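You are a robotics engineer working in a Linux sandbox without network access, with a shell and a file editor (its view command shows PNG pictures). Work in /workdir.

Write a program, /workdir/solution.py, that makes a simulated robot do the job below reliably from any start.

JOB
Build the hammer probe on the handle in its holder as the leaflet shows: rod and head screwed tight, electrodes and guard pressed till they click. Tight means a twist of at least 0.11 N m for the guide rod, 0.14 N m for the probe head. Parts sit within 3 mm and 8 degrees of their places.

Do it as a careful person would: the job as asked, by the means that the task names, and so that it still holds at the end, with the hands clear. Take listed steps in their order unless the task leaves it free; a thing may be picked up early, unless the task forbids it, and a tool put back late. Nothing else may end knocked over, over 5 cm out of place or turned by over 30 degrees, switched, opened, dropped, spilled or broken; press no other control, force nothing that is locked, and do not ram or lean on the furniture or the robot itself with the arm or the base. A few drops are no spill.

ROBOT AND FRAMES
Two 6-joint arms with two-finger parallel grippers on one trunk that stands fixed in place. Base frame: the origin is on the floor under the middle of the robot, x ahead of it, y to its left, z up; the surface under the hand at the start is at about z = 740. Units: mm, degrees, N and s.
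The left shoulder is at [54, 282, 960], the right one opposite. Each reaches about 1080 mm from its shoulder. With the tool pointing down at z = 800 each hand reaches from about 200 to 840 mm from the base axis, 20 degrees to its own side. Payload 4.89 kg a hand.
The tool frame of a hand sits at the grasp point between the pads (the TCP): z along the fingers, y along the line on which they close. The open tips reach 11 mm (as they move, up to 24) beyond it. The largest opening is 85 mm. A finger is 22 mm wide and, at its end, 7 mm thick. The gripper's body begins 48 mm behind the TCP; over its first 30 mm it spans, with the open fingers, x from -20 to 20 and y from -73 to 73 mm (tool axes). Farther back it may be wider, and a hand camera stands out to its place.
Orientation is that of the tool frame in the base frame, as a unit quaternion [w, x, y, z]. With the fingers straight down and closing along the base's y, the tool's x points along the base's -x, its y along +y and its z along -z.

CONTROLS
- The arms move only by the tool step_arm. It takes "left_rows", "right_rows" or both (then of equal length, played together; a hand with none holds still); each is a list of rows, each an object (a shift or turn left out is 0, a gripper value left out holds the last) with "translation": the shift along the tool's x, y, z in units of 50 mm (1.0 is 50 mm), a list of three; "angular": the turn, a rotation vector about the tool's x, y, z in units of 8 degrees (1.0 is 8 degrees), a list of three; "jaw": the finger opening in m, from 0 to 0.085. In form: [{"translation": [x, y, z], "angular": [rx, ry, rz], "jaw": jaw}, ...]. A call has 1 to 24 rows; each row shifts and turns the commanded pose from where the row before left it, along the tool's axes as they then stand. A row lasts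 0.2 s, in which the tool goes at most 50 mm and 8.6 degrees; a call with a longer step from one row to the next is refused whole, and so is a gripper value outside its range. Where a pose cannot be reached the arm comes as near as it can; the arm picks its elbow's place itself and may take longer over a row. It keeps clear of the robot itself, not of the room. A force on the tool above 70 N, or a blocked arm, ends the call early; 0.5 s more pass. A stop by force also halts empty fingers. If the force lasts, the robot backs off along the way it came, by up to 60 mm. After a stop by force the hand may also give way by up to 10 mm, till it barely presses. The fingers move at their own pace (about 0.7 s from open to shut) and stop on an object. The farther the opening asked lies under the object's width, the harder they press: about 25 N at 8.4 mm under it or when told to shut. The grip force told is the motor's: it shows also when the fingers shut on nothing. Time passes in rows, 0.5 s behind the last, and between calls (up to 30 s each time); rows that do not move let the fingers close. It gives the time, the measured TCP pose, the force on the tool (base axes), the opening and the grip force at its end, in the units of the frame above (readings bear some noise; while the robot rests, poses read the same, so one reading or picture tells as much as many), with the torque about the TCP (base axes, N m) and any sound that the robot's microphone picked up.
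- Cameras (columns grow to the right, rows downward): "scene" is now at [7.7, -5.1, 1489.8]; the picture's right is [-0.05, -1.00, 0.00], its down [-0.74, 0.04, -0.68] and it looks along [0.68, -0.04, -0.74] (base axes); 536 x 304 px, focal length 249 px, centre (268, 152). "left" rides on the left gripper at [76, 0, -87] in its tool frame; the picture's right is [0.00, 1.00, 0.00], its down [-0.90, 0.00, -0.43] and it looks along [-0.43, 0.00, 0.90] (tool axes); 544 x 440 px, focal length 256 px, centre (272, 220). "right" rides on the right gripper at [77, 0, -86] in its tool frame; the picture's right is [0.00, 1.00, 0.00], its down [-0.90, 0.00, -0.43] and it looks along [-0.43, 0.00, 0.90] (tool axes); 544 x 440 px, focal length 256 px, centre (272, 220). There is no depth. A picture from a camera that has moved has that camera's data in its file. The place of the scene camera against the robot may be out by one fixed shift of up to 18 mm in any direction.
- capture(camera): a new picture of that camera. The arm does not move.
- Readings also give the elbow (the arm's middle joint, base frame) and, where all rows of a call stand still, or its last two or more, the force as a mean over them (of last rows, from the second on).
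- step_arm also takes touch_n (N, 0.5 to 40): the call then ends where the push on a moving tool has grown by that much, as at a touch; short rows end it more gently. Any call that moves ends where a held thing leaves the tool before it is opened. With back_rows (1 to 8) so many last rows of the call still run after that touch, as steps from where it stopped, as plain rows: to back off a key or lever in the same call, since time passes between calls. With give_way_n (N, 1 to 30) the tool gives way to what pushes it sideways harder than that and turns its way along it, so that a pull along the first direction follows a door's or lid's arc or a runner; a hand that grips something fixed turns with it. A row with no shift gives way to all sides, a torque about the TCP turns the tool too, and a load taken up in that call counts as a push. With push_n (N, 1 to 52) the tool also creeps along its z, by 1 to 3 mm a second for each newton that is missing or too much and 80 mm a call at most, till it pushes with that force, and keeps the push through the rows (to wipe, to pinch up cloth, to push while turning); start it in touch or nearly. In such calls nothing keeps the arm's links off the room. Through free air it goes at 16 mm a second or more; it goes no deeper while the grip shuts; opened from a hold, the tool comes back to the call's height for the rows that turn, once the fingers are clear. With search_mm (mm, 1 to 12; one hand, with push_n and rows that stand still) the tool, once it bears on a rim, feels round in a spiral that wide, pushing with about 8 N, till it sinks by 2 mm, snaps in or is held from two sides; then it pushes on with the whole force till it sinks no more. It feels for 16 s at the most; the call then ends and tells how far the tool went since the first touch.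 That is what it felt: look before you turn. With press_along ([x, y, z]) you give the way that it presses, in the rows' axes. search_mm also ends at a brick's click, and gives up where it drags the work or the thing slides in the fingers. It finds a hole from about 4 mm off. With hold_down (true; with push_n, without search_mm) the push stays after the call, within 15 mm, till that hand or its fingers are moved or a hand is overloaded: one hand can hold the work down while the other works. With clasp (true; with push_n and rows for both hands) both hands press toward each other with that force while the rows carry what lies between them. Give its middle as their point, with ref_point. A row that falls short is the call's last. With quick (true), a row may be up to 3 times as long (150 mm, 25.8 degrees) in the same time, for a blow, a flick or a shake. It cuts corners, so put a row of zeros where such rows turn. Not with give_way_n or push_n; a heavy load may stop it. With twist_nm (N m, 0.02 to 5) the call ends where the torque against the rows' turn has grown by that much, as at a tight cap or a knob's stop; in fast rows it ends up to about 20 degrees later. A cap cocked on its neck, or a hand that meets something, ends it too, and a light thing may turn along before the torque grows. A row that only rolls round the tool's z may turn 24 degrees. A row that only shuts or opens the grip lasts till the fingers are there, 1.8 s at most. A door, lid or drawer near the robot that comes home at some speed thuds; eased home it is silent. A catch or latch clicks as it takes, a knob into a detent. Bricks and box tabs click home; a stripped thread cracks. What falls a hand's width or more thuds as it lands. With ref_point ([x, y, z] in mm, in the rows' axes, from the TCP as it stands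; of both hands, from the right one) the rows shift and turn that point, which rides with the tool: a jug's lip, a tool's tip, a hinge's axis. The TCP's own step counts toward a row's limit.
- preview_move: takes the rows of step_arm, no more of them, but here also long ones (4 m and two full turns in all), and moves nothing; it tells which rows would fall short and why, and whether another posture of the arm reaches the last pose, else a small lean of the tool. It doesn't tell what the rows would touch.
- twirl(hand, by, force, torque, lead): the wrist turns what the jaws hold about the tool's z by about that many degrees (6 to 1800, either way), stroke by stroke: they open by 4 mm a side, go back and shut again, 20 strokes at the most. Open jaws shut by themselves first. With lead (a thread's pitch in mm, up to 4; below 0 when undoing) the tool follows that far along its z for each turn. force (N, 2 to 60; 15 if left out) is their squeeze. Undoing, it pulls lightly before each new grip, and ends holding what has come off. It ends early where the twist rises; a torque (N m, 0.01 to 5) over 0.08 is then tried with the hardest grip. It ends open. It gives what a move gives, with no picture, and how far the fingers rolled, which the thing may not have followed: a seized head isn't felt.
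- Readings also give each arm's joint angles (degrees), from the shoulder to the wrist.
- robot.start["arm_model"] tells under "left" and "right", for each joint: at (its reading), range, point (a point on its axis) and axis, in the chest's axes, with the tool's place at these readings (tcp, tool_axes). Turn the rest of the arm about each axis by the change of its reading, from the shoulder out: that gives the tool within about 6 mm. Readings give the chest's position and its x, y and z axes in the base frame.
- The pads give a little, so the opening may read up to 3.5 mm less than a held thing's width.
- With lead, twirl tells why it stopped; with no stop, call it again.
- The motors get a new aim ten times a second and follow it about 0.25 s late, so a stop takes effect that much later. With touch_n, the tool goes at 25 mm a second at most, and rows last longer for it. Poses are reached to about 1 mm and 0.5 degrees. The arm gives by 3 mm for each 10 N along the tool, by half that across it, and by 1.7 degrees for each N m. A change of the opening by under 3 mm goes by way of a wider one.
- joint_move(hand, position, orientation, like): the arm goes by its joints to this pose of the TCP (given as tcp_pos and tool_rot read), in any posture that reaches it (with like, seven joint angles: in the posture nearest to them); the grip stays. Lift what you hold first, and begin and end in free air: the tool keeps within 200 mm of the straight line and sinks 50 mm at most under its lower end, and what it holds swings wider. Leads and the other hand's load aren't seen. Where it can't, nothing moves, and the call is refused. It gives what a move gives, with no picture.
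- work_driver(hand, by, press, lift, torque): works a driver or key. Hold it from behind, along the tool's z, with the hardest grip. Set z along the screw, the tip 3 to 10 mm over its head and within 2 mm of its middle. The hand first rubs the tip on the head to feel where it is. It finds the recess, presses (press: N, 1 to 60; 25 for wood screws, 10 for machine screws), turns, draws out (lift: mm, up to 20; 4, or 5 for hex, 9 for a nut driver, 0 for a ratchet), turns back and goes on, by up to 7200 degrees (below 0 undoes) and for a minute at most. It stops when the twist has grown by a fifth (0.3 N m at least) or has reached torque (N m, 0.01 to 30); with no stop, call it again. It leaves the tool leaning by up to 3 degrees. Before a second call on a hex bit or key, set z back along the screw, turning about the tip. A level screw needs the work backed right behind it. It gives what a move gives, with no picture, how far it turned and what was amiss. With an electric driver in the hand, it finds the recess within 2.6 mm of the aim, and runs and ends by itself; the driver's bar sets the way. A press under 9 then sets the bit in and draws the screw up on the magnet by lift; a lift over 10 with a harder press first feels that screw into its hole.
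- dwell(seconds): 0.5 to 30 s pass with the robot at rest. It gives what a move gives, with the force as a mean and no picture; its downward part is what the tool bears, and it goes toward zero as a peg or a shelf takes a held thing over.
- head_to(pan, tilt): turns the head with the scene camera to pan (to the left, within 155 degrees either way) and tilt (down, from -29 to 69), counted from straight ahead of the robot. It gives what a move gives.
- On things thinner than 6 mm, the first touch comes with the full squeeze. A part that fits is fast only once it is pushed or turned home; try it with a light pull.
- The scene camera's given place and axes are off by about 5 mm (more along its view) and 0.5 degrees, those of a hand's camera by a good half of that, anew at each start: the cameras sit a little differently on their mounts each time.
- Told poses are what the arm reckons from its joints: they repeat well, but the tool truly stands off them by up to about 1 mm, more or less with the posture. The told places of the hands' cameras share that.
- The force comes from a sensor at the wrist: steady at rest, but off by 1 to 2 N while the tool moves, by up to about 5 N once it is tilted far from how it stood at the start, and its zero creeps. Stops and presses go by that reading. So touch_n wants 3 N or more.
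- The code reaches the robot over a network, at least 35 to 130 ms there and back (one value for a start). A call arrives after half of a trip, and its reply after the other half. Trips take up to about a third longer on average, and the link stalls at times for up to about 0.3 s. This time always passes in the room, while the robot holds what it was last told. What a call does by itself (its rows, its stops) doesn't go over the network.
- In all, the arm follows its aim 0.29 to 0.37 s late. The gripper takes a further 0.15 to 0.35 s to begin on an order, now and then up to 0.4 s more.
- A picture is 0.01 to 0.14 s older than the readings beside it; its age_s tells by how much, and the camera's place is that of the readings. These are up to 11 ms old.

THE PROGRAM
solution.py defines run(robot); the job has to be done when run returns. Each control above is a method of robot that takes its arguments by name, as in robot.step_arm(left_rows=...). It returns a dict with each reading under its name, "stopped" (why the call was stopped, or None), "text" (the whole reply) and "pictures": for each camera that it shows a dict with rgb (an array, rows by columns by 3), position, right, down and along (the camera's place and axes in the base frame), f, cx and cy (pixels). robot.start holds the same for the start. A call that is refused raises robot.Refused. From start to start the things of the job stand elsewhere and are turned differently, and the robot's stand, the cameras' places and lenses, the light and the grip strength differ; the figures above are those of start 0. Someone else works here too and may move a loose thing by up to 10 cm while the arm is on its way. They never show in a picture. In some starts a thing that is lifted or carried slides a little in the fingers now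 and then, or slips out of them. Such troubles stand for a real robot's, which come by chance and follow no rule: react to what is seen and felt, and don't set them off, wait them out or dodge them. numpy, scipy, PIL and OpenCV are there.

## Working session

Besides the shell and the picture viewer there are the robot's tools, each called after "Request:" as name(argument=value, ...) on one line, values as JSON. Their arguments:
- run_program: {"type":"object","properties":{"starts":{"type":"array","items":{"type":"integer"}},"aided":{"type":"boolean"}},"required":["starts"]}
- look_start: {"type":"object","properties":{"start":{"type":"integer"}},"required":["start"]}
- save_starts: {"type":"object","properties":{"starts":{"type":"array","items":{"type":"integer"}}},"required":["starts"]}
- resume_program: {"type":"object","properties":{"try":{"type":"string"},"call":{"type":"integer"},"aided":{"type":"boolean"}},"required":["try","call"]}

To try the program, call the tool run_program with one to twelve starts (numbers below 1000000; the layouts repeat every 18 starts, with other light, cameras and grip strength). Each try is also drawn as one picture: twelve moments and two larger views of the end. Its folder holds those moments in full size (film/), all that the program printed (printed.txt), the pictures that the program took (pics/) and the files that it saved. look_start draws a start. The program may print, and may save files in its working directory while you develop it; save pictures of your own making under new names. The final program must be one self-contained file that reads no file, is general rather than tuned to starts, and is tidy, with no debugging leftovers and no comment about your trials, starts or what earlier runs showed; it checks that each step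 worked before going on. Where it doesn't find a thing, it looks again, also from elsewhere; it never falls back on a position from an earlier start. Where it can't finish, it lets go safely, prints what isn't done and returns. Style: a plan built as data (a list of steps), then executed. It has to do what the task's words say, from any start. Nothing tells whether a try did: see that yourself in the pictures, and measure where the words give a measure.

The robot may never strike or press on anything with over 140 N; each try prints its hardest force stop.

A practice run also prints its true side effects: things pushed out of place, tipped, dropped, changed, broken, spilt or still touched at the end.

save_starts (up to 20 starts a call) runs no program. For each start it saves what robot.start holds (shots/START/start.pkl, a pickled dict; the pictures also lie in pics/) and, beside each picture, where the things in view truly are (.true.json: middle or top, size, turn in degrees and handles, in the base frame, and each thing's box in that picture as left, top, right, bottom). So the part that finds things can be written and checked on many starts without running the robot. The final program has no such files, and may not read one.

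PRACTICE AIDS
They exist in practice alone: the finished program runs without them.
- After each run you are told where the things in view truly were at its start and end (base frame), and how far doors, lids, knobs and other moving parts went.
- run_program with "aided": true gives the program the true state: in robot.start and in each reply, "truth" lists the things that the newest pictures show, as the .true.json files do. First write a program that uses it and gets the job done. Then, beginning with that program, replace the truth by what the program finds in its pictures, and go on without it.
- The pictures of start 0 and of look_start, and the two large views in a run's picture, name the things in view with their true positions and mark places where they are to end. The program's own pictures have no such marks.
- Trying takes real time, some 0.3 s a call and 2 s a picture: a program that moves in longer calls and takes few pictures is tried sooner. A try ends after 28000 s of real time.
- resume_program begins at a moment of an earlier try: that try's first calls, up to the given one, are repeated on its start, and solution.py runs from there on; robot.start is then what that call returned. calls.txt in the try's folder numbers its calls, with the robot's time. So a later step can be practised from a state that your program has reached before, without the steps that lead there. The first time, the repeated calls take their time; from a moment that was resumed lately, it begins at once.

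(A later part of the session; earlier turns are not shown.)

Request:
run_program(starts=[70,71,72,73,74,75,76,77,78,79,80,81], aided=true)

```text
start 70: the program ran to its end; ended at 1060 s after 609 calls; force stops 0; side effects: none; picture: runs/027_start70/film.png
truly, at the start (base frame, mm): rubber buffer middle [667.0, -143.0, 755.0], turned -155.0 degrees; rubber buffer middle [879.0, -38.0, 746.0], turned 93.0 degrees; slide weight middle [513.0, 168.0, 780.0], turned 154.0 degrees; guide rod middle [589.0, 143.0, 771.0], turned 0.0 degrees; probe head middle [842.0, 15.0, 763.0], turned 100.0 degrees; electrode middle [615.0, -110.0, 771.0], turned -55.0 degrees; electrode middle [696.0, -217.0, 771.0], turned -46.0 degrees; electrode guard middle [840.0, -302.0, 777.0], turned -7.0 degrees; probe handle middle [710.0, -20.0, 788.0], turned -90.0 degrees; hammer probe parts board middle [680.0, -20.0, 761.0], turned -90.0 degrees; red long-sleeved top middle [750.0, 398.0, 768.0], its own corners (two of the hem, then the upper outer ends) [[763.0, 314.0, 744.0], [719.0, 323.0, 741.0], [677.0, 402.0, 755.0], [748.0, 458.0, 755.0]], the middle of its top edge [669.0, 419.0, 753.0], 15% lying open; folded teal t-shirt middle [623.0, -458.0, 771.0], turned -89.0 degrees; folded teal t-shirt middle [616.0, -453.0, 750.0], turned -91.0 degrees
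truly, at the end (base frame, mm): rubber buffer middle [710.0, -20.0, 846.0], turned -151.0 degrees; rubber buffer middle [711.0, -20.0, 920.0], turned 60.0 degrees; slide weight middle [710.0, -21.0, 883.0], turned 164.0 degrees; guide rod middle [711.0, -20.0, 884.0], turned 49.0 degrees; probe head middle [711.0, -20.0, 954.0], turned -11.0 degrees; electrode middle [723.0, -23.0, 982.0], turned -51.0 degrees; electrode middle [698.0, -18.0, 982.0], turned 158.0 degrees; electrode guard middle [711.0, -20.0, 983.0], turned 5.0 degrees; folded teal t-shirt middle [623.0, -458.0, 771.0], turned -89.0 degrees; folded teal t-shirt middle [616.0, -453.0, 750.0], turned -91.0 degrees; red long-sleeved top middle [750.0, 398.0, 768.0], its own corners (two of the hem, then the upper outer ends) [[763.0, 314.0, 744.0], [719.0, 323.0, 741.0], [677.0, 402.0, 755.0], [748.0, 458.0, 755.0]], the middle of its top edge [669.0, 419.0, 753.0], 15% lying open
[58] FAULT guide rod [-120.  163.   49.]
[60] Setback (screw the guide rod into the handle): the guide rod slipped out of the left hand
tight guide rod turned 6/24 38 25 27
[252] Setback (slide the weight onto the rod): the slide weight slipped out of the left hand
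[283] FAULT slide weight [-31.  71. 217.]
[285] Setback (slide the weight onto the rod): the slide weight slipped out of the left hand
tight probe head turned 16/100 14 17 16 19 18 19 23 45
[502] FAULT electrode [-11.   3. 305.]
[504] Setback (press the second electrode into the head): the electrode slipped out of the right hand
sim 1060 real 2157 cpu 55 calls 609

start 71: the program ran to its end; ended at 944 s after 536 calls; force stops 0; side effects: none; picture: runs/027_start71/film.png
truly, at the start (base frame, mm): rubber buffer middle [604.0, 20.0, 755.0], turned -118.0 degrees; rubber buffer middle [503.0, -34.0, 752.0], turned -95.0 degrees; slide weight middle [648.0, 343.0, 780.0], turned -147.0 degrees; guide rod middle [589.0, 293.0, 771.0], turned 0.0 degrees; probe head middle [789.0, 74.0, 763.0], turned 45.0 degrees; electrode middle [841.0, -29.0, 771.0], turned 57.0 degrees; electrode middle [493.0, 211.0, 762.0], turned -28.0 degrees; electrode guard middle [673.0, 204.0, 777.0], turned 30.0 degrees; folded teal t-shirt middle [623.0, -308.0, 771.0], turned -89.0 degrees; folded teal t-shirt middle [617.0, -303.0, 750.0], turned -91.0 degrees; probe handle middle [710.0, 130.0, 788.0], turned -90.0 degrees; red long-sleeved top middle [750.0, 548.0, 768.0], its own corners (two of the hem, then the upper outer ends) [[763.0, 464.0, 744.0], [719.0, 473.0, 741.0], [677.0, 552.0, 755.0], [748.0, 608.0, 755.0]], the middle of its top edge [669.0, 569.0, 753.0], 15% lying open; hammer probe parts board middle [680.0, 130.0, 761.0], turned -90.0 degrees; yellow t-shirt middle [843.0, -295.0, 769.0], its own corners (two of the hem, then the upper outer ends) [[892.0, -315.0, 742.0], [826.0, -310.0, 741.0], [758.0, -316.0, 741.0], [909.0,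 -257.0, 741.0]], the middle of its top edge [789.0, -280.0, 762.0], 20% lying open
truly, at the end (base frame, mm): rubber buffer middle [710.0, 130.0, 920.0], turned -107.0 degrees; slide weight middle [710.0, 130.0, 883.0], turned -167.0 degrees; guide rod middle [709.0, 130.0, 884.0], turned 85.0 degrees; probe head middle [709.0, 130.0, 954.0], turned 179.0 degrees; electrode guard middle [709.0, 130.0, 983.0], turned 25.0 degrees; folded teal t-shirt middle [623.0, -308.0, 771.0], turned -89.0 degrees; folded teal t-shirt middle [617.0, -303.0, 750.0], turned -91.0 degrees; red long-sleeved top middle [750.0, 548.0, 768.0], its own corners (two of the hem, then the upper outer ends) [[763.0, 464.0, 744.0], [719.0, 473.0, 741.0], [677.0, 552.0, 755.0], [748.0, 608.0, 755.0]], the middle of its top edge [669.0, 569.0, 753.0], 15% lying open; probe handle middle [709.0, 130.0, 788.0], turned -91.0 degrees; hammer probe parts board middle [680.0, 130.0, 761.0], turned -90.0 degrees
tight guide rod turned 28/39 4 14 17 13 20 18 19 21 22 24 30
[160] Setback (slide the first buffer onto the rod): the buffer has moved
[184] Setback (slide the first buffer onto the rod): the right hand met something on its way to the buffer
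tight probe head turned 26/100 13 17 16 19 21 22 25 25 21 24 21 35 43
[404] FAULT electrode [ 13.   0. 272.]
[406] Setback (press the first electrode into the head): the electrode slipped out of the right hand
[483] FAULT guard [-38.  75.  82.]
[485] Setback (press the guard onto the head): the guard slipped out of the left hand
sim 944 real 2048 cpu 37 calls 536

start 72: the program ran to its end; ended at 1611 s after 942 calls; force stops 0; side effects: none; picture: runs/027_start72/film.png
truly, at the start (base frame, mm): rubber buffer middle [520.0, 53.0, 755.0], turned -22.0 degrees; rubber buffer middle [744.0, -243.0, 755.0], turned -27.0 degrees; slide weight middle [783.0, 93.0, 780.0], turned 144.0 degrees; guide rod middle [589.0, 193.0, 771.0], turned 0.0 degrees; probe head middle [763.0, 162.0, 763.0], turned 96.0 degrees; electrode middle [800.0, 27.0, 771.0], turned 33.0 degrees; electrode middle [588.0, -78.0, 771.0], turned 41.0 degrees; electrode guard middle [864.0, 56.0, 774.0], turned -30.0 degrees; red long-sleeved top middle [750.0, 448.0, 768.0], its own corners (two of the hem, then the upper outer ends) [[763.0, 364.0, 744.0], [719.0, 373.0, 741.0], [677.0, 452.0, 755.0], [748.0, 508.0, 755.0]], the middle of its top edge [669.0, 469.0, 753.0], 15% lying open; probe handle middle [710.0, 30.0, 788.0], turned -90.0 degrees; hammer probe parts board middle [680.0, 30.0, 761.0], turned -90.0 degrees; folded teal t-shirt middle [623.0, -408.0, 771.0], turned -89.0 degrees; folded teal t-shirt middle [617.0, -403.0, 750.0], turned -91.0 degrees
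truly, at the end (base frame, mm): rubber buffer middle [710.0, 29.0, 846.0], turned -23.0 degrees; rubber buffer middle [711.0, 29.0, 920.0], turned -18.0 degrees; slide weight middle [711.0, 29.0, 883.0], turned 141.0 degrees; guide rod middle [710.0, 30.0, 884.0], turned 71.0 degrees; probe head middle [710.0, 30.0, 954.0], turned -151.0 degrees; electrode middle [721.0, 36.0, 982.0], turned 35.0 degrees; electrode middle [585.0, 15.0, 755.0], turned -1.0 degrees; electrode guard middle [865.0, 56.0, 774.0], turned -30.0 degrees; folded teal t-shirt middle [623.0, -408.0, 771.0], turned -89.0 degrees; folded teal t-shirt middle [617.0, -403.0, 750.0], turned -91.0 degrees; red long-sleeved top middle [750.0, 448.0, 768.0], its own corners (two of the hem, then the upper outer ends) [[763.0, 364.0, 744.0], [719.0, 373.0, 741.0], [677.0, 452.0, 755.0], [748.0, 508.0, 755.0]], the middle of its top edge [669.0, 469.0, 753.0], 15% lying open; yellow t-shirt middle [843.0, -395.0, 769.0], its own corners (two of the hem, then the upper outer ends) [[892.0, -415.0, 742.0], [826.0, -410.0, 741.0], [758.0, -416.0, 741.0], [909.0, -357.0, 741.0]], the middle of its top edge [789.0, -380.0, 762.0], 20% lying open
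tight guide rod turned 20/39 13 12 13 13 15 18 19 18 38 34
over 21 31 15 18 21 34
[239] FAULT buffer [  35. -273.   13.]
[275] FAULT probe head [ 52. 132.  21.]
tight probe head turned 18/100 13 13 15 15 19 16 17 50 51
over 59
[366] FAULT electrode [90. -3. 77.]
[368] Setback (press the first electrode into the head): the electrode slipped out of the left hand
[433] FAULT electrode [-12.  -4. 305.]
[435] Setback (press the second electrode into the head): the electrode slipped out of the right hand
[473] Setback (press the second electrode into the head): the electrode has shifted in the hand
[502] Setback (press the second electrode into the head): the electrode has shifted in the hand
[591] Setback (press the second electrode into the head): the electrode does not go on
[660] Setback (press the second electrode into the head): the electrode does not go on
[681] Setback (press the second electrode into the head): the electrode has shifted in the hand
[733] Setback (press the second electrode into the head): the electrode has shifted in the hand
[803] Setback (press the second electrode into the head): the electrode does not go on
[843] Setback (press the second electrode into the head): the electrode has shifted in the hand
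[933] Setback (press the second electrode into the head): the electrode does not go on
[942] Not done: press the second electrode into the head
[942] Not done: press the guard onto the head
sim 1611 real 2910 cpu 58 calls 942

start 73: the program ran to its end; ended at 1074 s after 658 calls; force stops 0; side effects: none; picture: runs/027_start73/film.png
truly, at the start (base frame, mm): rubber buffer middle [725.0, 215.0, 755.0], turned -51.0 degrees; rubber buffer middle [569.0, -195.0, 755.0], turned -140.0 degrees; slide weight middle [841.0, 123.0, 780.0], turned 118.0 degrees; guide rod middle [639.0, 143.0, 771.0], turned 0.0 degrees; probe head middle [789.0, -177.0, 763.0], turned 86.0 degrees; electrode middle [771.0, 69.0, 771.0], turned 175.0 degrees; electrode middle [906.0, -274.0, 762.0], turned 129.0 degrees; electrode guard middle [696.0, -119.0, 777.0], turned 101.0 degrees; red long-sleeved top middle [800.0, 398.0, 768.0], its own corners (two of the hem, then the upper outer ends) [[813.0, 314.0, 744.0], [769.0, 323.0, 741.0], [727.0, 402.0, 755.0], [798.0, 458.0, 755.0]], the middle of its top edge [719.0, 419.0, 753.0], 15% lying open; probe handle middle [760.0, -20.0, 788.0], turned -90.0 degrees; hammer probe parts board middle [730.0, -20.0, 761.0], turned -90.0 degrees
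truly, at the end (base frame, mm): rubber buffer middle [760.0, -20.0, 846.0], turned -64.0 degrees; rubber buffer middle [760.0, -19.0, 920.0], turned -126.0 degrees; slide weight middle [760.0, -19.0, 883.0], turned 105.0 degrees; guide rod middle [760.0, -20.0, 884.0], turned 12.0 degrees; probe head middle [760.0, -20.0, 954.0], turned -55.0 degrees; electrode middle [768.0, -30.0, 982.0], turned 165.0 degrees; electrode middle [753.0, -9.0, 982.0], turned 172.0 degrees; electrode guard middle [760.0, -20.0, 983.0], turned 108.0 degrees; folded teal t-shirt middle [673.0, -458.0, 771.0], turned -89.0 degrees; folded teal t-shirt middle [666.0, -453.0, 750.0], turned -91.0 degrees; red long-sleeved top middle [800.0, 398.0, 768.0], its own corners (two of the hem, then the upper outer ends) [[813.0, 314.0, 744.0], [769.0, 323.0, 741.0], [727.0, 402.0, 755.0], [798.0, 458.0, 755.0]], the middle of its top edge [719.0, 419.0, 753.0], 15% lying open
[63] FAULT guide rod [-68.  21. 163.]
[65] Setback (screw the guide rod into the handle): the guide rod slipped out of the right hand
tight guide rod turned 24/24 18 15 14 4 8 12 10 16 17 28 27 23
tight probe head turned 18/100 21 23 20 19 25 26 25 24 48
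[569] FAULT electrode [ 147. -254.   17.]
[604] FAULT guard [-63. -99.  57.]
[606] Setback (press the guard onto the head): the guard slipped out of the right hand
sim 1074 real 2373 cpu 37 calls 658

start 74: the program ran to its end; ended at 1119 s after 637 calls; force stops 0; side effects: none; picture: runs/027_start74/film.png
truly, at the start (base frame, mm): rubber buffer middle [682.0, 262.0, 755.0], turned 149.0 degrees; rubber buffer middle [836.0, -27.0, 755.0], turned 33.0 degrees; slide weight middle [598.0, 37.0, 780.0], turned 86.0 degrees; guide rod middle [589.0, 243.0, 771.0], turned 0.0 degrees; probe head middle [740.0, -97.0, 763.0], turned -4.0 degrees; electrode middle [556.0, -114.0, 771.0], turned 146.0 degrees; electrode middle [569.0, -56.0, 771.0], turned 111.0 degrees; electrode guard middle [498.0, -112.0, 775.0], turned 82.0 degrees; folded teal t-shirt middle [623.0, -358.0, 771.0], turned -89.0 degrees; folded teal t-shirt middle [617.0, -353.0, 750.0], turned -91.0 degrees; red long-sleeved top middle [750.0, 498.0, 768.0], its own corners (two of the hem, then the upper outer ends) [[763.0, 414.0, 744.0], [719.0, 423.0, 741.0], [677.0, 502.0, 755.0], [748.0, 558.0, 755.0]], the middle of its top edge [669.0, 519.0, 753.0], 15% lying open; probe handle middle [710.0, 80.0, 788.0], turned -90.0 degrees; hammer probe parts board middle [680.0, 80.0, 761.0], turned -90.0 degrees; yellow t-shirt middle [843.0, -345.0, 769.0], its own corners (two of the hem, then the upper outer ends) [[892.0, -365.0, 742.0], [826.0, -360.0, 741.0], [758.0, -366.0, 741.0], [909.0, -307.0, 741.0]], the middle of its top edge [789.0, -330.0, 762.0], 20% lying open
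truly, at the end (base frame, mm): rubber buffer middle [709.0, 80.0, 920.0], turned 133.0 degrees; slide weight middle [709.0, 79.0, 883.0], turned 94.0 degrees; guide rod middle [709.0, 79.0, 884.0], turned 47.0 degrees; probe head middle [709.0, 79.0, 954.0], turned 134.0 degrees; electrode guard middle [709.0, 79.0, 983.0], turned 81.0 degrees; folded teal t-shirt middle [623.0, -358.0, 771.0], turned -89.0 degrees; folded teal t-shirt middle [617.0, -353.0, 750.0], turned -91.0 degrees; red long-sleeved top middle [750.0, 498.0, 768.0], its own corners (two of the hem, then the upper outer ends) [[763.0, 414.0, 744.0], [719.0, 423.0, 741.0], [677.0, 502.0, 755.0], [748.0, 558.0, 755.0]], the middle of its top edge [669.0, 519.0, 753.0], 15% lying open; yellow t-shirt middle [843.0, -345.0, 769.0], its own corners (two of the hem, then the upper outer ends) [[892.0, -365.0, 742.0], [826.0, -360.0, 741.0], [758.0, -366.0, 741.0], [909.0, -307.0, 741.0]], the middle of its top edge [789.0, -330.0, 762.0], 20% lying open; probe handle middle [709.0, 79.0, 788.0], turned -89.0 degrees
[48] FAULT guide rod [-121.  162.  101.]
[50] Setback (screw the guide rod into the handle): the guide rod slipped out of the left hand
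tight guide rod turned 54/54 22 16 16 19 17 6 9 11 18 6 17 25 19 22 17 5 6 7 16 19 22 26 26 21 18
[293] FAULT buffer [ 36. -49. 229.]
[295] Setback (slide the first buffer onto the rod): the buffer slipped out of the right hand
[368] FAULT slide weight [  1.   0. 263.]
[370] Setback (slide the weight onto the rod): the slide weight slipped out of the left hand
[433] FAULT probe head [  31. -177.   22.]
tight probe head turned 20/100 19 20 21 20 21 22 22 22 29 47
[568] FAULT electrode [-10.   8. 250.]
[570] Setback (press the second electrode into the head): the electrode slipped out of the right hand
sim 1119 real 2210 cpu 54 calls 637

start 75: the program ran to its end; ended at 890 s after 529 calls; force stops 0; side effects: none; picture: runs/027_start75/film.png
truly, at the start (base frame, mm): rubber buffer middle [672.0, -22.0, 755.0], turned -80.0 degrees; rubber buffer middle [846.0, 23.0, 755.0], turned -104.0 degrees; slide weight middle [729.0, 170.0, 780.0], turned 110.0 degrees; guide rod middle [589.0, 43.0, 771.0], turned 0.0 degrees; probe head middle [885.0, -207.0, 754.0], turned 131.0 degrees; electrode middle [726.0, -420.0, 771.0], turned 103.0 degrees; electrode middle [792.0, -151.0, 771.0], turned -33.0 degrees; electrode guard middle [612.0, -158.0, 777.0], turned 145.0 degrees; red long-sleeved top middle [750.0, 298.0, 768.0], its own corners (two of the hem, then the upper outer ends) [[763.0, 214.0, 744.0], [719.0, 223.0, 741.0], [677.0, 302.0, 755.0], [748.0, 358.0, 755.0]], the middle of its top edge [669.0, 319.0, 753.0], 15% lying open; probe handle middle [710.0, -120.0, 788.0], turned -90.0 degrees; hammer probe parts board middle [680.0, -120.0, 761.0], turned -90.0 degrees; folded teal t-shirt middle [623.0, -558.0, 771.0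], turned -89.0 degrees
truly, at the end (base frame, mm): rubber buffer middle [709.0, -120.0, 846.0], turned -101.0 degrees; rubber buffer middle [709.0, -120.0, 920.0], turned -121.0 degrees; slide weight middle [709.0, -120.0, 883.0], turned 93.0 degrees; guide rod middle [710.0, -120.0, 884.0], turned 69.0 degrees; probe head middle [710.0, -120.0, 954.0], turned -62.0 degrees; electrode middle [704.0, -109.0, 982.0], turned -11.0 degrees; electrode middle [715.0, -131.0, 982.0], turned -33.0 degrees; electrode guard middle [710.0, -120.0, 983.0], turned 143.0 degrees; folded teal t-shirt middle [623.0, -558.0, 771.0], turned -89.0 degrees; folded teal t-shirt middle [616.0, -553.0, 750.0], turned -91.0 degrees; red long-sleeved top middle [750.0, 298.0, 768.0], its own corners (two of the hem, then the upper outer ends) [[763.0, 214.0, 744.0], [719.0, 223.0, 741.0], [677.0, 302.0, 755.0], [748.0, 358.0, 755.0]], the middle of its top edge [669.0, 319.0, 753.0], 15% lying open; probe handle middle [710.0, -120.0, 788.0], turned -92.0 degrees; hammer probe parts board middle [679.0, -120.0, 761.0], turned -90.0 degrees
tight guide rod turned 10/39 15 22 25 30 25
over 18 44 30 24 11 24 31 41 46
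[290] FAULT probe head [175. -88.  20.]
[292] Setback (screw the probe head onto the rod): the probe head slipped out of the right hand
tight probe head turned 18/100 17 17 19 18 17 16 24 34 52
over 57
[444] FAULT electrode [  38. -186.  189.]
[446] Setback (press the second electrode into the head): the electrode slipped out of the right hand
sim 890 real 1953 cpu 37 calls 529

start 76: the program ran to its end; ended at 1376 s after 792 calls; force stops 0; side effects: hp guard on the floor; picture: runs/027_start76/film.png
truly, at the start (base frame, mm): rubber buffer middle [567.0, -153.0, 755.0], turned -44.0 degrees; rubber buffer middle [792.0, -43.0, 755.0], turned 40.0 degrees; slide weight middle [679.0, 124.0, 780.0], turned 50.0 degrees; guide rod middle [589.0, 143.0, 771.0], turned 0.0 degrees; probe head middle [823.0, 149.0, 763.0], turned 100.0 degrees; electrode middle [779.0, -140.0, 771.0], turned 110.0 degrees; electrode middle [692.0, -167.0, 771.0], turned 46.0 degrees; electrode guard middle [583.0, -46.0, 777.0], turned -36.0 degrees; folded teal t-shirt middle [623.0, -458.0, 771.0], turned -89.0 degrees; folded teal t-shirt middle [616.0, -453.0, 750.0], turned -91.0 degrees; probe handle middle [710.0, -20.0, 788.0], turned -90.0 degrees; hammer probe parts board middle [680.0, -20.0, 761.0], turned -90.0 degrees; yellow t-shirt middle [843.0, -445.0, 769.0], its own corners (two of the hem, then the upper outer ends) [[892.0, -465.0, 742.0], [826.0, -460.0, 741.0], [758.0, -466.0, 741.0], [909.0, -407.0, 741.0]], the middle of its top edge [789.0, -430.0, 762.0], 20% lying open; red long-sleeved top middle [750.0, 398.0, 768.0], its own corners (two of the hem, then the upper outer ends) [[763.0, 314.0, 744.0], [719.0, 323.0, 741.0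], [677.0, 402.0, 755.0], [748.0, 458.0, 755.0]], the middle of its top edge [669.0, 419.0, 753.0], 15% lying open
truly, at the end (base frame, mm): rubber buffer middle [710.0, -20.0, 846.0], turned 35.0 degrees; slide weight middle [710.0, -21.0, 883.0], turned 34.0 degrees; guide rod middle [710.0, -21.0, 884.0], turned 70.0 degrees; probe head middle [710.0, -21.0, 954.0], turned -150.0 degrees; electrode middle [721.0, -14.0, 982.0], turned 110.0 degrees; electrode middle [699.0, -27.0, 982.0], turned 73.0 degrees; electrode guard middle [440.0, 538.0, 25.0], turned -119.0 degrees; folded teal t-shirt middle [623.0, -458.0, 771.0], turned -89.0 degrees; folded teal t-shirt middle [616.0, -453.0, 750.0], turned -91.0 degrees; red long-sleeved top middle [750.0, 398.0, 768.0], its own corners (two of the hem, then the upper outer ends) [[763.0, 314.0, 744.0], [719.0, 323.0, 741.0], [677.0, 402.0, 755.0], [748.0, 458.0, 755.0]], the middle of its top edge [669.0, 419.0, 753.0], 15% lying open
tight guide rod turned 18/39 15 14 15 18 19 19 20 36 43
[171] FAULT buffer [  1.  -1. 217.]
[173] Setback (slide the first buffer onto the rod): the buffer slipped out of the right hand
tight probe head turned 16/100 18 20 18 21 18 23 25 52
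[359] FAULT electrode [ 11.   5. 260.]
[361] Setback (press the first electrode into the head): the electrode slipped out of the right hand
[405] FAULT electrode [ -18. -147.   51.]
[407] Setback (press the second electrode into the head): the electrode slipped out of the right hand
[469] FAULT guard [ -6.   3. 310.]
[471] Setback (press the guard onto the head): the guard slipped out of the right hand
[508] Setback (press the guard onto the head): the guard is nowhere to be seen
[543] Setback (press the guard onto the head): the guard is nowhere to be seen
[578] Setback (press the guard onto the head): the guard is nowhere to be seen
[613] Setback (press the guard onto the head): the guard is nowhere to be seen
[649] Setback (press the guard onto the head): the guard is nowhere to be seen
[684] Setback (press the guard onto the head): the guard is nowhere to be seen
[719] Setback (press the guard onto the head): the guard is nowhere to be seen
[756] Setback (press the guard onto the head): the guard is nowhere to be seen
[791] Setback (press the guard onto the head): the guard is nowhere to be seen
[792] Not done: press the guard onto the head
sim 1376 real 2385 cpu 70 calls 792

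start 77: the program ran to its end; ended at 1519 s after 928 calls; force stops 0; side effects: none; picture: runs/027_start77/film.png
truly, at the start (base frame, mm): rubber buffer middle [595.0, 14.0, 755.0], turned 179.0 degrees; rubber buffer middle [575.0, -219.0, 755.0], turned -139.0 degrees; slide weight middle [933.0, 116.0, 771.0], turned 40.0 degrees; guide rod middle [639.0, 143.0, 771.0], turned 0.0 degrees; probe head middle [771.0, -172.0, 763.0], turned 89.0 degrees; electrode middle [897.0, -85.0, 771.0], turned 21.0 degrees; electrode middle [657.0, -295.0, 771.0], turned 81.0 degrees; electrode guard middle [627.0, -154.0, 777.0], turned 144.0 degrees; folded teal t-shirt middle [673.0, -458.0, 771.0], turned -89.0 degrees; folded teal t-shirt middle [666.0, -453.0, 750.0], turned -91.0 degrees; probe handle middle [760.0, -20.0, 788.0], turned -90.0 degrees; hammer probe parts board middle [730.0, -20.0, 761.0], turned -90.0 degrees
truly, at the end (base frame, mm): rubber buffer middle [761.0, -20.0, 846.0], turned 7.0 degrees; rubber buffer middle [761.0, -20.0, 920.0], turned -124.0 degrees; slide weight middle [762.0, -20.0, 883.0], turned 60.0 degrees; guide rod middle [762.0, -20.0, 884.0], turned 74.0 degrees; probe head middle [762.0, -20.0, 954.0], turned -31.0 degrees; electrode middle [982.0, -203.0, 746.0], turned 163.0 degrees; electrode middle [772.0, -26.0, 982.0], turned 95.0 degrees; electrode guard middle [628.0, -154.0, 777.0], turned 144.0 degrees; folded teal t-shirt middle [673.0, -458.0, 771.0], turned -89.0 degrees; folded teal t-shirt middle [666.0, -453.0, 750.0], turned -91.0 degrees; red long-sleeved top middle [800.0, 398.0, 768.0], its own corners (two of the hem, then the upper outer ends) [[813.0, 314.0, 744.0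], [769.0, 323.0, 741.0], [727.0, 402.0, 755.0], [798.0, 458.0, 755.0]], the middle of its top edge [719.0, 419.0, 753.0], 15% lying open
[264] Setback (screw the guide rod into the handle): the guide rod does not get tight
tight guide rod turned 20/24 13 16 4 8 15 16 13 22 24 34
[457] FAULT buffer [  5.   1. 238.]
[459] Setback (slide the first buffer onto the rod): the buffer slipped out of the left hand
[593] FAULT probe head [  13. -151.   23.]
tight probe head turned 18/100 17 16 18 19 18 19 30 30 32
[682] FAULT electrode [ 13.  -6. 271.]
[684] Setback (press the first electrode into the head): the electrode slipped out of the right hand
[705] Setback (press the first electrode into the head): there was no room to get at the electrode
[753] Setback (press the second electrode into the head): there was no room to get at the electrode
[772] Setback (press the second electrode into the head): there was no room to get at the electrode
[792] Setback (press the second electrode into the head): the electrode has moved
[812] Setback (press the second electrode into the head): there was no room to get at the electrode
[831] Setback (press the second electrode into the head): there was no room to get at the electrode
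[850] Setback (press the second electrode into the head): there was no room to get at the electrode
[869] Setback (press the second electrode into the head): there was no room to get at the electrode
[888] Setback (press the second electrode into the head): there was no room to get at the electrode
[907] Setback (press the second electrode into the head): there was no room to get at the electrode
[927] Setback (press the second electrode into the head): there was no room to get at the electrode
[928] Not done: press the second electrode into the head
[928] Not done: press the guard onto the head
sim 1519 real 2867 cpu 76 calls 928

start 78: the program ran to its end; ended at 807 s after 486 calls; force stops 0; side effects: none; picture: runs/027_start78/film.png
truly, at the start (base frame, mm): rubber buffer middle [642.0, -18.0, 755.0], turned -163.0 degrees; rubber buffer middle [802.0, 6.0, 755.0], turned -173.0 degrees; slide weight middle [801.0, 265.0, 780.0], turned 150.0 degrees; guide rod middle [589.0, 243.0, 771.0], turned 0.0 degrees; probe head middle [533.0, 1.0, 763.0], turned 83.0 degrees; electrode middle [584.0, 92.0, 771.0], turned 94.0 degrees; electrode middle [810.0, -202.0, 771.0], turned 43.0 degrees; electrode guard middle [630.0, 66.0, 777.0], turned -94.0 degrees; folded teal t-shirt middle [623.0, -358.0, 771.0], turned -89.0 degrees; folded teal t-shirt middle [617.0, -353.0, 750.0], turned -91.0 degrees; probe handle middle [710.0, 80.0, 788.0], turned -90.0 degrees; hammer probe parts board middle [680.0, 80.0, 761.0], turned -90.0 degrees; yellow t-shirt middle [843.0, -345.0, 769.0], its own corners (two of the hem, then the upper outer ends) [[892.0, -365.0, 742.0], [826.0, -360.0, 741.0], [758.0, -366.0, 741.0], [909.0, -307.0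, 741.0]], the middle of its top edge [789.0, -330.0, 762.0], 20% lying open; red long-sleeved top middle [750.0, 498.0, 768.0], its own corners (two of the hem, then the upper outer ends) [[763.0, 414.0, 744.0], [719.0, 423.0, 741.0], [677.0, 502.0, 755.0], [748.0, 558.0, 755.0]], the middle of its top edge [669.0, 519.0, 753.0], 15% lying open
truly, at the end (base frame, mm): rubber buffer middle [711.0, 79.0, 920.0], turned -166.0 degrees; slide weight middle [711.0, 79.0, 883.0], turned 131.0 degrees; guide rod middle [711.0, 80.0, 884.0], turned 82.0 degrees; probe head middle [711.0, 80.0, 954.0], turned -109.0 degrees; electrode guard middle [711.0, 80.0, 983.0], turned -83.0 degrees; folded teal t-shirt middle [623.0, -358.0, 771.0], turned -89.0 degrees; folded teal t-shirt middle [617.0, -353.0, 750.0], turned -91.0 degrees; red long-sleeved top middle [750.0, 498.0, 768.0], its own corners (two of the hem, then the upper outer ends) [[763.0, 414.0, 744.0], [719.0, 423.0, 741.0], [677.0, 502.0, 755.0], [748.0, 558.0, 755.0]], the middle of its top edge [669.0, 519.0, 753.0], 15% lying open; yellow t-shirt middle [843.0, -345.0, 769.0], its own corners (two of the hem, then the upper outer ends) [[892.0, -365.0, 742.0], [826.0, -360.0, 741.0], [758.0, -366.0, 741.0], [909.0, -307.0, 741.0]], the middle of its top edge [789.0, -330.0, 762.0], 20% lying open; probe handle middle [711.0, 80.0, 788.0], turned -94.0 degrees
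[48] FAULT guide rod [-120.  164.   75.]
[50] Setback (screw the guide rod into the handle): the guide rod slipped out of the left hand
tight guide rod turned 14/24 19 14 17 15 24 28 33
over 42 20 7
tight probe head turned 18/100 18 18 20 23 23 23 25 26 40
over 56
[429] FAULT electrode [ 101. -281.   27.]
sim 807 real 1871 cpu 33 calls 486

start 79: the program ran to its end; ended at 845 s after 490 calls; force stops 0; side effects: none; picture: runs/027_start79/film.png
truly, at the start (base frame, mm): rubber buffer middle [857.0, -147.0, 752.0], turned -23.0 degrees; rubber buffer middle [819.0, -291.0, 755.0], turned -60.0 degrees; slide weight middle [530.0, 59.0, 780.0], turned -121.0 degrees; guide rod middle [589.0, 143.0, 771.0], turned 0.0 degrees; probe head middle [841.0, -24.0, 763.0], turned 160.0 degrees; electrode middle [501.0, -110.0, 762.0], turned 78.0 degrees; electrode middle [603.0, -99.0, 771.0], turned 157.0 degrees; electrode guard middle [757.0, -208.0, 777.0], turned 30.0 degrees; folded teal t-shirt middle [623.0, -458.0, 771.0], turned -89.0 degrees; folded teal t-shirt middle [617.0, -452.0, 750.0], turned -91.0 degrees; yellow t-shirt middle [844.0, -445.0, 769.0], its own corners (two of the hem, then the upper outer ends) [[892.0, -465.0, 742.0], [826.0, -459.0, 741.0], [758.0, -465.0, 741.0], [909.0, -407.0, 741.0]], the middle of its top edge [789.0, -430.0, 762.0], 20% lying open; red long-sleeved top middle [750.0, 398.0, 768.0], its own corners (two of the hem, then the upper outer ends) [[763.0, 314.0, 744.0], [719.0, 323.0, 741.0], [677.0, 402.0, 755.0], [748.0, 458.0, 755.0]], the middle of its top edge [669.0, 419.0, 753.0], 15% lying open; probe handle middle [710.0, -20.0, 788.0], turned -90.0 degrees
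truly, at the end (base frame, mm): rubber buffer middle [709.0, -20.0, 846.0], turned -48.0 degrees; rubber buffer middle [709.0, -20.0, 920.0], turned -46.0 degrees; slide weight middle [709.0, -20.0, 883.0], turned -120.0 degrees; guide rod middle [710.0, -20.0, 884.0], turned 73.0 degrees; probe head middle [710.0, -20.0, 954.0], turned 44.0 degrees; electrode middle [701.0, -29.0, 982.0], turned 92.0 degrees; electrode middle [719.0, -11.0, 982.0], turned 129.0 degrees; electrode guard middle [710.0, -20.0, 983.0], turned 48.0 degrees; folded teal t-shirt middle [623.0, -458.0, 771.0], turned -89.0 degrees; folded teal t-shirt middle [617.0, -452.0, 750.0], turned -91.0 degrees; red long-sleeved top middle [750.0, 398.0, 768.0], its own corners (two of the hem, then the upper outer ends) [[763.0, 314.0, 744.0], [719.0, 323.0, 741.0], [677.0, 402.0, 755.0], [748.0, 458.0, 755.0]], the middle of its top edge [669.0, 419.0, 753.0], 15% lying open
tight guide rod turned 22/24 14 16 16 16 18 17 19 17 23 26 29
tight probe head turned 20/100 17 19 18 21 19 25 24 25 35 58
[343] FAULT electrode [-53. -13. 236.]
[345] Setback (press the first electrode into the head): the electrode slipped out of the right hand
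[436] FAULT guard [  49. -188.   94.]
[438] Setback (press the guard onto the head): the guard slipped out of the right hand
sim 845 real 1883 cpu 30 calls 490

start 80: the program ran to its end; ended at 1069 s after 612 calls; force stops 0; side effects: none; picture: runs/027_start80/film.png
truly, at the start (base frame, mm): rubber buffer middle [708.0, 155.0, 755.0], turned 78.0 degrees; rubber buffer middle [675.0, -352.0, 755.0], turned -41.0 degrees; slide weight middle [822.0, 161.0, 780.0], turned -56.0 degrees; guide rod middle [639.0, 93.0, 771.0], turned 0.0 degrees; probe head middle [542.0, -150.0, 760.0], turned -102.0 degrees; electrode middle [799.0, -160.0, 771.0], turned 123.0 degrees; electrode middle [657.0, -166.0, 771.0], turned 65.0 degrees; electrode guard middle [666.0, -25.0, 777.0], turned 14.0 degrees; folded teal t-shirt middle [673.0, -508.0, 771.0], turned -89.0 degrees; folded teal t-shirt middle [666.0, -503.0, 750.0], turned -91.0 degrees; probe handle middle [760.0, -70.0, 788.0], turned -90.0 degrees; hammer probe parts board middle [730.0, -70.0, 761.0], turned -90.0 degrees; red long-sleeved top middle [800.0, 348.0, 768.0], its own corners (two of the hem, then the upper outer ends) [[813.0, 264.0, 744.0], [769.0, 273.0, 741.0], [727.0, 352.0, 755.0], [798.0, 408.0, 755.0]], the middle of its top edge [719.0, 369.0, 753.0], 15% lying open
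truly, at the end (base frame, mm): rubber buffer middle [759.0, -71.0, 920.0], turned -12.0 degrees; slide weight middle [758.0, -71.0, 883.0], turned -86.0 degrees; guide rod middle [759.0, -71.0, 884.0], turned 69.0 degrees; probe head middle [759.0, -71.0, 954.0], turned 127.0 degrees; electrode middle [766.0, -81.0, 982.0], turned 4.0 degrees; electrode middle [751.0, -61.0, 982.0], turned 86.0 degrees; electrode guard middle [759.0, -71.0, 983.0], turned -68.0 degrees; folded teal t-shirt middle [673.0, -508.0, 771.0], turned -89.0 degrees; folded teal t-shirt middle [666.0, -503.0, 750.0], turned -91.0 degrees; red long-sleeved top middle [800.0, 348.0, 768.0], its own corners (two of the hem, then the upper outer ends) [[813.0, 264.0, 744.0], [769.0, 273.0, 741.0], [727.0, 352.0, 755.0], [798.0, 408.0, 755.0]], the middle of its top edge [719.0, 369.0, 753.0], 15% lying open
[48] FAULT guide rod [-120.  163.   24.]
tight guide rod turned 24/24 13 9 13 9 17 20 21 20 16 19 25 24
[169] Setback (slide the first buffer onto the rod): the buffer slipped out of the left hand
[206] Setback (slide the first buffer onto the rod): the buffer has shifted in the hand
tight probe head turned 62/100 6 4 4 4 5 2 6 11 15 17 19 21 22 22 29 29 29
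[440] FAULT electrode [ 38. -89.  63.]
[442] Setback (press the first electrode into the head): the electrode slipped out of the right hand
[528] Setback (press the guard onto the head): the guard has moved
[557] FAULT guard [-58.  20. 301.]
[559] Setback (press the guard onto the head): the guard slipped out of the right hand
sim 1069 real 2146 cpu 43 calls 612

start 81: the program ran to its end; ended at 1138 s after 545 calls; force stops 0; side effects: none; picture: runs/027_start81/film.png
truly, at the start (base frame, mm): rubber buffer middle [506.0, 33.0, 753.0], turned -56.0 degrees; rubber buffer middle [525.0, -213.0, 755.0], turned -60.0 degrees; slide weight middle [683.0, 150.0, 780.0], turned -40.0 degrees; guide rod middle [589.0, 93.0, 771.0], turned 0.0 degrees; probe head middle [828.0, -127.0, 763.0], turned -164.0 degrees; electrode middle [825.0, -306.0, 771.0], turned 31.0 degrees; electrode middle [524.0, -150.0, 771.0], turned -130.0 degrees; electrode guard middle [758.0, -357.0, 777.0], turned -107.0 degrees; folded teal t-shirt middle [623.0, -508.0, 771.0], turned -89.0 degrees; yellow t-shirt middle [843.0, -495.0, 769.0], its own corners (two of the hem, then the upper outer ends) [[892.0, -515.0, 742.0], [826.0, -510.0, 741.0], [758.0, -516.0, 741.0], [909.0, -457.0, 741.0]], the middle of its top edge [789.0, -480.0, 762.0], 20% lying open; folded teal t-shirt middle [616.0, -503.0, 750.0], turned -91.0 degrees; probe handle middle [710.0, -70.0, 788.0], turned -90.0 degrees; red long-sleeved top middle [750.0, 348.0, 768.0], its own corners (two of the hem, then the upper outer ends) [[763.0, 264.0, 744.0], [719.0, 273.0, 741.0], [677.0, 352.0, 755.0], [748.0, 408.0, 755.0]], the middle of its top edge [669.0, 369.0, 753.0], 15%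 lying open; hammer probe parts board middle [680.0, -70.0, 761.0], turned -90.0 degrees
truly, at the end (base frame, mm): rubber buffer middle [711.0, -70.0, 846.0], turned 21.0 degrees; rubber buffer middle [710.0, -71.0, 858.0], turned -48.0 degrees; slide weight middle [683.0, 150.0, 780.0], turned -40.0 degrees; guide rod middle [710.0, -70.0, 884.0], turned 73.0 degrees; probe head middle [828.0, -127.0, 763.0], turned -164.0 degrees; electrode middle [825.0, -306.0, 771.0], turned 31.0 degrees; electrode middle [524.0, -150.0, 771.0], turned -130.0 degrees; electrode guard middle [758.0, -357.0, 777.0], turned -107.0 degrees; folded teal t-shirt middle [623.0, -508.0, 771.0], turned -89.0 degrees; folded teal t-shirt middle [616.0, -503.0, 750.0], turned -91.0 degrees; red long-sleeved top middle [750.0, 348.0, 768.0], its own corners (two of the hem, then the upper outer ends) [[763.0, 264.0, 744.0], [719.0, 273.0, 741.0], [677.0, 352.0, 755.0], [748.0, 408.0, 755.0]], the middle of its top edge [669.0, 369.0, 753.0], 15% lying open
tight guide rod turned 36/39 19 12 16 20 21 24 22 14 24 26 6 6 19 20 23 23 28 29
[191] FAULT buffer [ -2.  -2. 220.]
[193] Setback (slide the first buffer onto the rod): the buffer slipped out of the left hand
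[263] Setback (slide the first buffer onto the rod): the buffer is not fast in its place
[298] Setback (slide the first buffer onto the rod): neither hand can get at the buffer
[333] Setback (slide the first buffer onto the rod): neither hand can get at the buffer
[368] Setback (slide the first buffer onto the rod): neither hand can get at the buffer
[404] Setback (slide the first buffer onto the rod): neither hand can get at the buffer
[439] Setback (slide the first buffer onto the rod): neither hand can get at the buffer
[474] Setback (slide the first buffer onto the rod): neither hand can get at the buffer
[509] Setback (slide the first buffer onto the rod): neither hand can get at the buffer
[544] Setback (slide the first buffer onto the rod): neither hand can get at the buffer
[545] Not done: slide the first buffer onto the rod
[545] Not done: slide the weight onto the rod
[545] Not done: slide the second buffer onto the rod
[545] Not done: screw the probe head onto the rod
[545] Not done: press the first electrode into the head
[545] Not done: press the second electrode into the head
[545] Not done: press the guard onto the head
sim 1138 real 2034 cpu 238 calls 545
```

```bash
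cd /workdir; grep -h -o "heard:.*" runs/027_*/trace.txt | sort | uniq -c; awk '$1>=186 && $1<=300' runs/027_start81/trace.txt | grep -E "examine buffer|found buf|missing|best_fit|>>|FAULT|take|heard" | cut -c1-150; dev/py dev/rec.py 027/81:199:examine:3:70 027/81:200:examine:3:70 027/81:201:examine:3:70 027/81:263:examine:3:70
```

```text
     28 heard: snap
     12 heard: thud
191 330 FAULT buffer
193 333 >> Setback (slide the first buffer onto the rod): the buffer slipped out of the left hand
200 346 refine examine buffer [198, 200] merit 0.09 err[0.7, 1.1, -4.3] tilt 8/39 yaw -0/30.0
210 362 found buffer [525.1, -212.5, 755.6] err[0.1, 0.5, 0.6] tilt 5/0 yaw 0/-60.0
210 362 missing ['buffer']
220 382 found buffer [525.2, -212.4, 755.1] err[0.2, 0.6, 0.1] tilt 6/0 yaw 0/-60.0
220 382 missing ['buffer']
230 404 found buffer [525.2, -212.4, 755.0] err[0.2, 0.6, -0.0] tilt 6/0 yaw -0/-60.0
230 404 missing ['buffer']
234 415 best_fit buffer [232, 234] merit 0.32 err[-0.5, 0.4, -0.0] tilt 2/0 yaw 0/-60.0
234 415 take ('right', 'buffer', 6, 0, np.int64(0), 9)
263 462 refine examine buffer [261, 263] merit 0.24 err[0.1, 0.8, -0.2] tilt 1/0 yaw -0/-48.0
263 462 >> Setback (slide the first buffer onto the rod): the buffer is not fast in its place
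268 471 refine examine buffer [266, 268] merit 0.24 err[0.0, 1.3, -0.3] tilt 1/0 yaw -0/-48.0
278 488 missing ['buffer']
288 508 missing ['buffer']
298 529 missing ['buffer']
298 529 take_up 
298 529 >> Setback (slide the first buffer onto the rod): neither hand can get at the buffer
```

View /tmp/m.png

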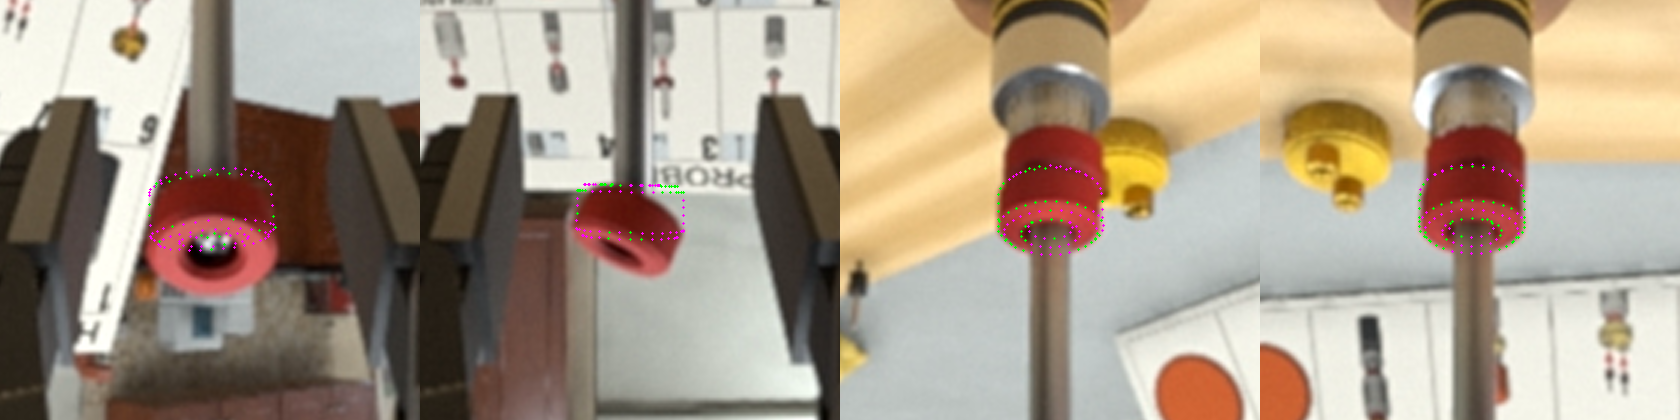

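```bash
cd /workdir; awk '$1>=436 && $1<=600' runs/027_start72/trace.txt | grep -E "found ele|missing|best_fit|>>|FAULT|take|heard|sight_load|sight_probe|touch_n': [45]\}|set_down|hand_over|holds ->" | awk '!/sight_load/ || (c++%5==0)' | sed 's/F \[.*gap/gap/' | cut -c1-150 | head -60
```

```text
443 758 refine sight_probe probe [441, 443] score 0.54 moved [-0.4, 0.4, -0.3] 0.3 err[-0.0, -0.5, -0.2] tilt 0/0 yaw 27/-94.0
452 770 found electrode [654.9, 93.2, 754.8] err[1.9, -1.8, -0.2] tilt 88/90 yaw -39/52.0
452 770 missing []
457 782 best_fit electrode [455, 457] merit 0.59 err[-0.6, -0.1, -0.2] tilt 89/90 yaw -36/52.0
458 787 take ('right', 'electrode', 17.5, 105, np.int64(8), 9)
473 811 refine sight_load electrode [472, 473] score 0.41 moved [-0.6, -0.0, 0.1] 2.1 err[-0.3, -0.5, -0.5] tilt 2/1 yaw -2/98.0
473 811 refine sight_probe probe [472, 473] score 0.56 moved [0.2, -0.7, -0.3] 0.3 err[0.6, -1.1, -0.5] tilt 0/0 yaw 28/-94.0
473 811 >> Setback (press the second electrode into the head): the electrode has shifted in the hand
476 818 set_down 
481 830    r 9 {'touch_n': 4}  p [584.8, 16.0, 778.7] gap 11.5 32.5 
488 844 best_fit electrode [486, 488] merit 0.37 err[-0.5, -13.9, 0.3] tilt 87/90 yaw -91/-180.0
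488 844 take ('left', 'electrode', 22, 90, np.int64(0), 9)
502 866 refine sight_load electrode [501, 502] score 0.24 moved [1.5, -0.6, 1.9] 0.2 err[2.1, -1.1, 15.2] tilt 0/177 yaw -18/-116.0
502 866 refine sight_probe probe [501, 502] score 0.48 moved [1.5, 0.0, -0.0] 0.2 err[1.8, -1.4, -0.5] tilt 0/0 yaw 27/-94.0
502 866 >> Setback (press the second electrode into the head): the electrode has shifted in the hand
505 872 set_down 
509 883    l 9 {'touch_n': 4}  p [586.2, 26.6, 774.5] gap 11.5 30.6 
515 891 best_fit electrode [513, 515] merit 0.38 err[-4.7, 12.8, 0.1] tilt 87/90 yaw 110/15.0
515 891 take ('left', 'electrode', 22, 90, np.int64(0), 9)
529 916 refine sight_load electrode [528, 529] score 0.24 moved [0.6, -0.3, 0.7] 1.4 err[1.0, -1.2, 14.4] tilt 2/177 yaw -18/-114.0
529 916 refine sight_probe probe [528, 529] score 0.48 moved [0.1, 0.1, -0.0] 0.1 err[2.1, -1.3, -0.5] tilt 0/0 yaw 26/-94.0
532 918 refine sight_load electrode [531, 532] score 0.18 moved [-1.6, 0.4, -0.9] 0.1 err[-0.2, -0.5, 13.5] tilt 1/176 yaw -19/-115.0
532 918 refine sight_probe probe [531, 532] score 0.44 moved [-0.2, -0.3, 0.2] 0.0 err[1.8, -1.6, -0.3] tilt 0/0 yaw 27/-94.0
535 926    l 9 {'touch_n': 4}  p [680.6, 29.6, 993.8] gap 12.0 31.9 stopped in row 5 (left hand): the force on the tool changed 
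540 933 refine sight_load electrode [539, 540] score 0.21 moved [0.9, -0.3, 0.4] 0.6 err[1.0, -0.9, 14.3] tilt 0/176 yaw -18/-114.0
540 933 refine sight_probe probe [539, 540] score 0.48 moved [0.4, 0.3, -0.1] 0.2 err[2.5, -1.4, -0.4] tilt 1/0 yaw 26/-94.0
543 936 refine sight_load electrode [542, 543] score 0.18 moved [-1.5, 0.5, -1.5] 0.1 err[-1.0, -0.2, 12.4] tilt 1/177 yaw -18/-114.0
543 936 refine sight_probe probe [542, 543] score 0.45 moved [-0.4, -0.4, 0.2] 0.2 err[1.8, -1.9, -0.2] tilt 0/0 yaw 27/-94.0
546 944    l 9 {'touch_n': 4}  p [680.8, 30.2, 993.6] gap 12.0 31.6 stopped in row 6 (left hand): the force on the tool changed 
551 952 refine sight_load electrode [550, 551] score 0.23 moved [0.9, -0.4, 1.3] 1.9 err[0.5, -0.3, 13.5] tilt 2/176 yaw -18/-114.0
551 952 refine sight_probe probe [550, 551] score 0.48 moved [0.0, 0.3, -0.1] 0.2 err[2.1, -1.5, -0.3] tilt 1/0 yaw 26/-94.0
554 954 refine sight_load electrode [553, 554] score 0.24 moved [0.7, -0.1, 0.9] 0.4 err[0.2, -0.6, 15.1] tilt 1/178 yaw -19/-115.0
554 954 refine sight_probe probe [553, 554] score 0.45 moved [-0.1, -0.3, 0.1] 0.1 err[1.9, -1.9, -0.2] tilt 1/0 yaw 27/-94.0
557 962    l 9 {'touch_n': 4}  p [679.0, 31.4, 992.0] gap 12.0 32.2 stopped in row 5 (left hand): the force on the tool changed 
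562 969 refine sight_load electrode [561, 562] score 0.25 moved [-0.2, -0.0, -0.6] 0.5 err[0.7, -0.9, 14.7] tilt 1/178 yaw -18/-114.0
562 969 refine sight_probe probe [561, 562] score 0.47 moved [0.2, 0.2, -0.1] 0.1 err[2.2, -1.6, -0.4] tilt 1/0 yaw 26/-94.0
565 972 refine sight_load electrode [564, 565] score 0.25 moved [-2.0, 0.4, -1.5] 0.5 err[-1.6, 0.2, 13.2] tilt 0/178 yaw -19/-115.0
565 972 refine sight_probe probe [564, 565] score 0.44 moved [-0.2, -0.4, 0.1] 0.2 err[1.9, -2.1, -0.3] tilt 1/0 yaw 27/-94.0
568 979    l 9 {'touch_n': 4}  p [679.4, 30.1, 991.7] gap 12.0 32.3 stopped in row 6 (left hand): the force on the tool changed 
573 987 refine sight_load electrode [572, 573] score 0.21 moved [1.3, -0.3, 1.3] 1.3 err[-1.2, -0.4, 14.3] tilt 2/177 yaw -18/-114.0
573 987 refine sight_probe probe [572, 573] score 0.47 moved [0.3, 0.2, 0.1] 0.1 err[2.3, -2.0, -0.3] tilt 1/0 yaw 26/-94.0
576 990 refine sight_load electrode [575, 576] score 0.21 moved [-0.5, 0.1, -0.4] 1.0 err[-1.1, -0.9, 13.8] tilt 1/179 yaw -19/-116.0
576 990 refine sight_probe probe [575, 576] score 0.43 moved [-0.1, -0.3, 0.1] 0.1 err[2.0, -2.2, -0.2] tilt 1/0 yaw 26/-94.0
579 997    l 9 {'touch_n': 4}  p [679.4, 32.4, 992.5] gap 12.0 32.7 stopped in row 6 (left hand): the force on the tool changed 
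584 1005 refine sight_load electrode [583, 584] score 0.21 moved [0.9, -0.1, 0.4] 0.3 err[0.3, -0.9, 14.4] tilt 1/179 yaw -18/-115.0
584 1005 refine sight_probe probe [583, 584] score 0.47 moved [0.0, 0.5, -0.2] 0.1 err[2.1, -1.6, -0.4] tilt 1/0 yaw 26/-94.0
587 1008 refine sight_load electrode [586, 587] score 0.22 moved [-1.7, 0.6, -1.3] 0.2 err[-1.8, -0.4, 12.5] tilt 1/180 yaw -19/-115.0
587 1008 refine sight_probe probe [586, 587] score 0.43 moved [-0.1, -0.1, 0.0] 0.1 err[1.9, -1.8, -0.3] tilt 1/0 yaw 27/-94.0
590 1015    l 9 {'touch_n': 4}  p [678.6, 29.9, 991.1] gap 12.0 32.1 stopped in row 5 (left hand): the force on the tool changed 
591 1018 >> Setback (press the second electrode into the head): the electrode does not go on
598 1027 refine sight_load electrode [597, 598] score 0.20 moved [0.1, -0.0, 0.6] 1.0 err[0.4, -0.1, 15.1] tilt 1/176 yaw -18/-115.0
598 1027 refine sight_probe probe [597, 598] score 0.48 moved [0.2, -0.0, -0.4] 0.1 err[1.9, -1.8, -0.7] tilt 0/0 yaw 26/-94.0
```

```bash
cd /workdir; dev/py dev/rec.py 027/72:488:inspect:3:70 027/72:515:inspect:3:70 027/72:457:inspect:3:70 027/72:532:sight_load:3:70 >/dev/null; python - <<'E'
import cv2
im=cv2.imread('/tmp/m.png'); cv2.imwrite('/tmp/m.png',im[:840])
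E
```

```text
(no output)
```

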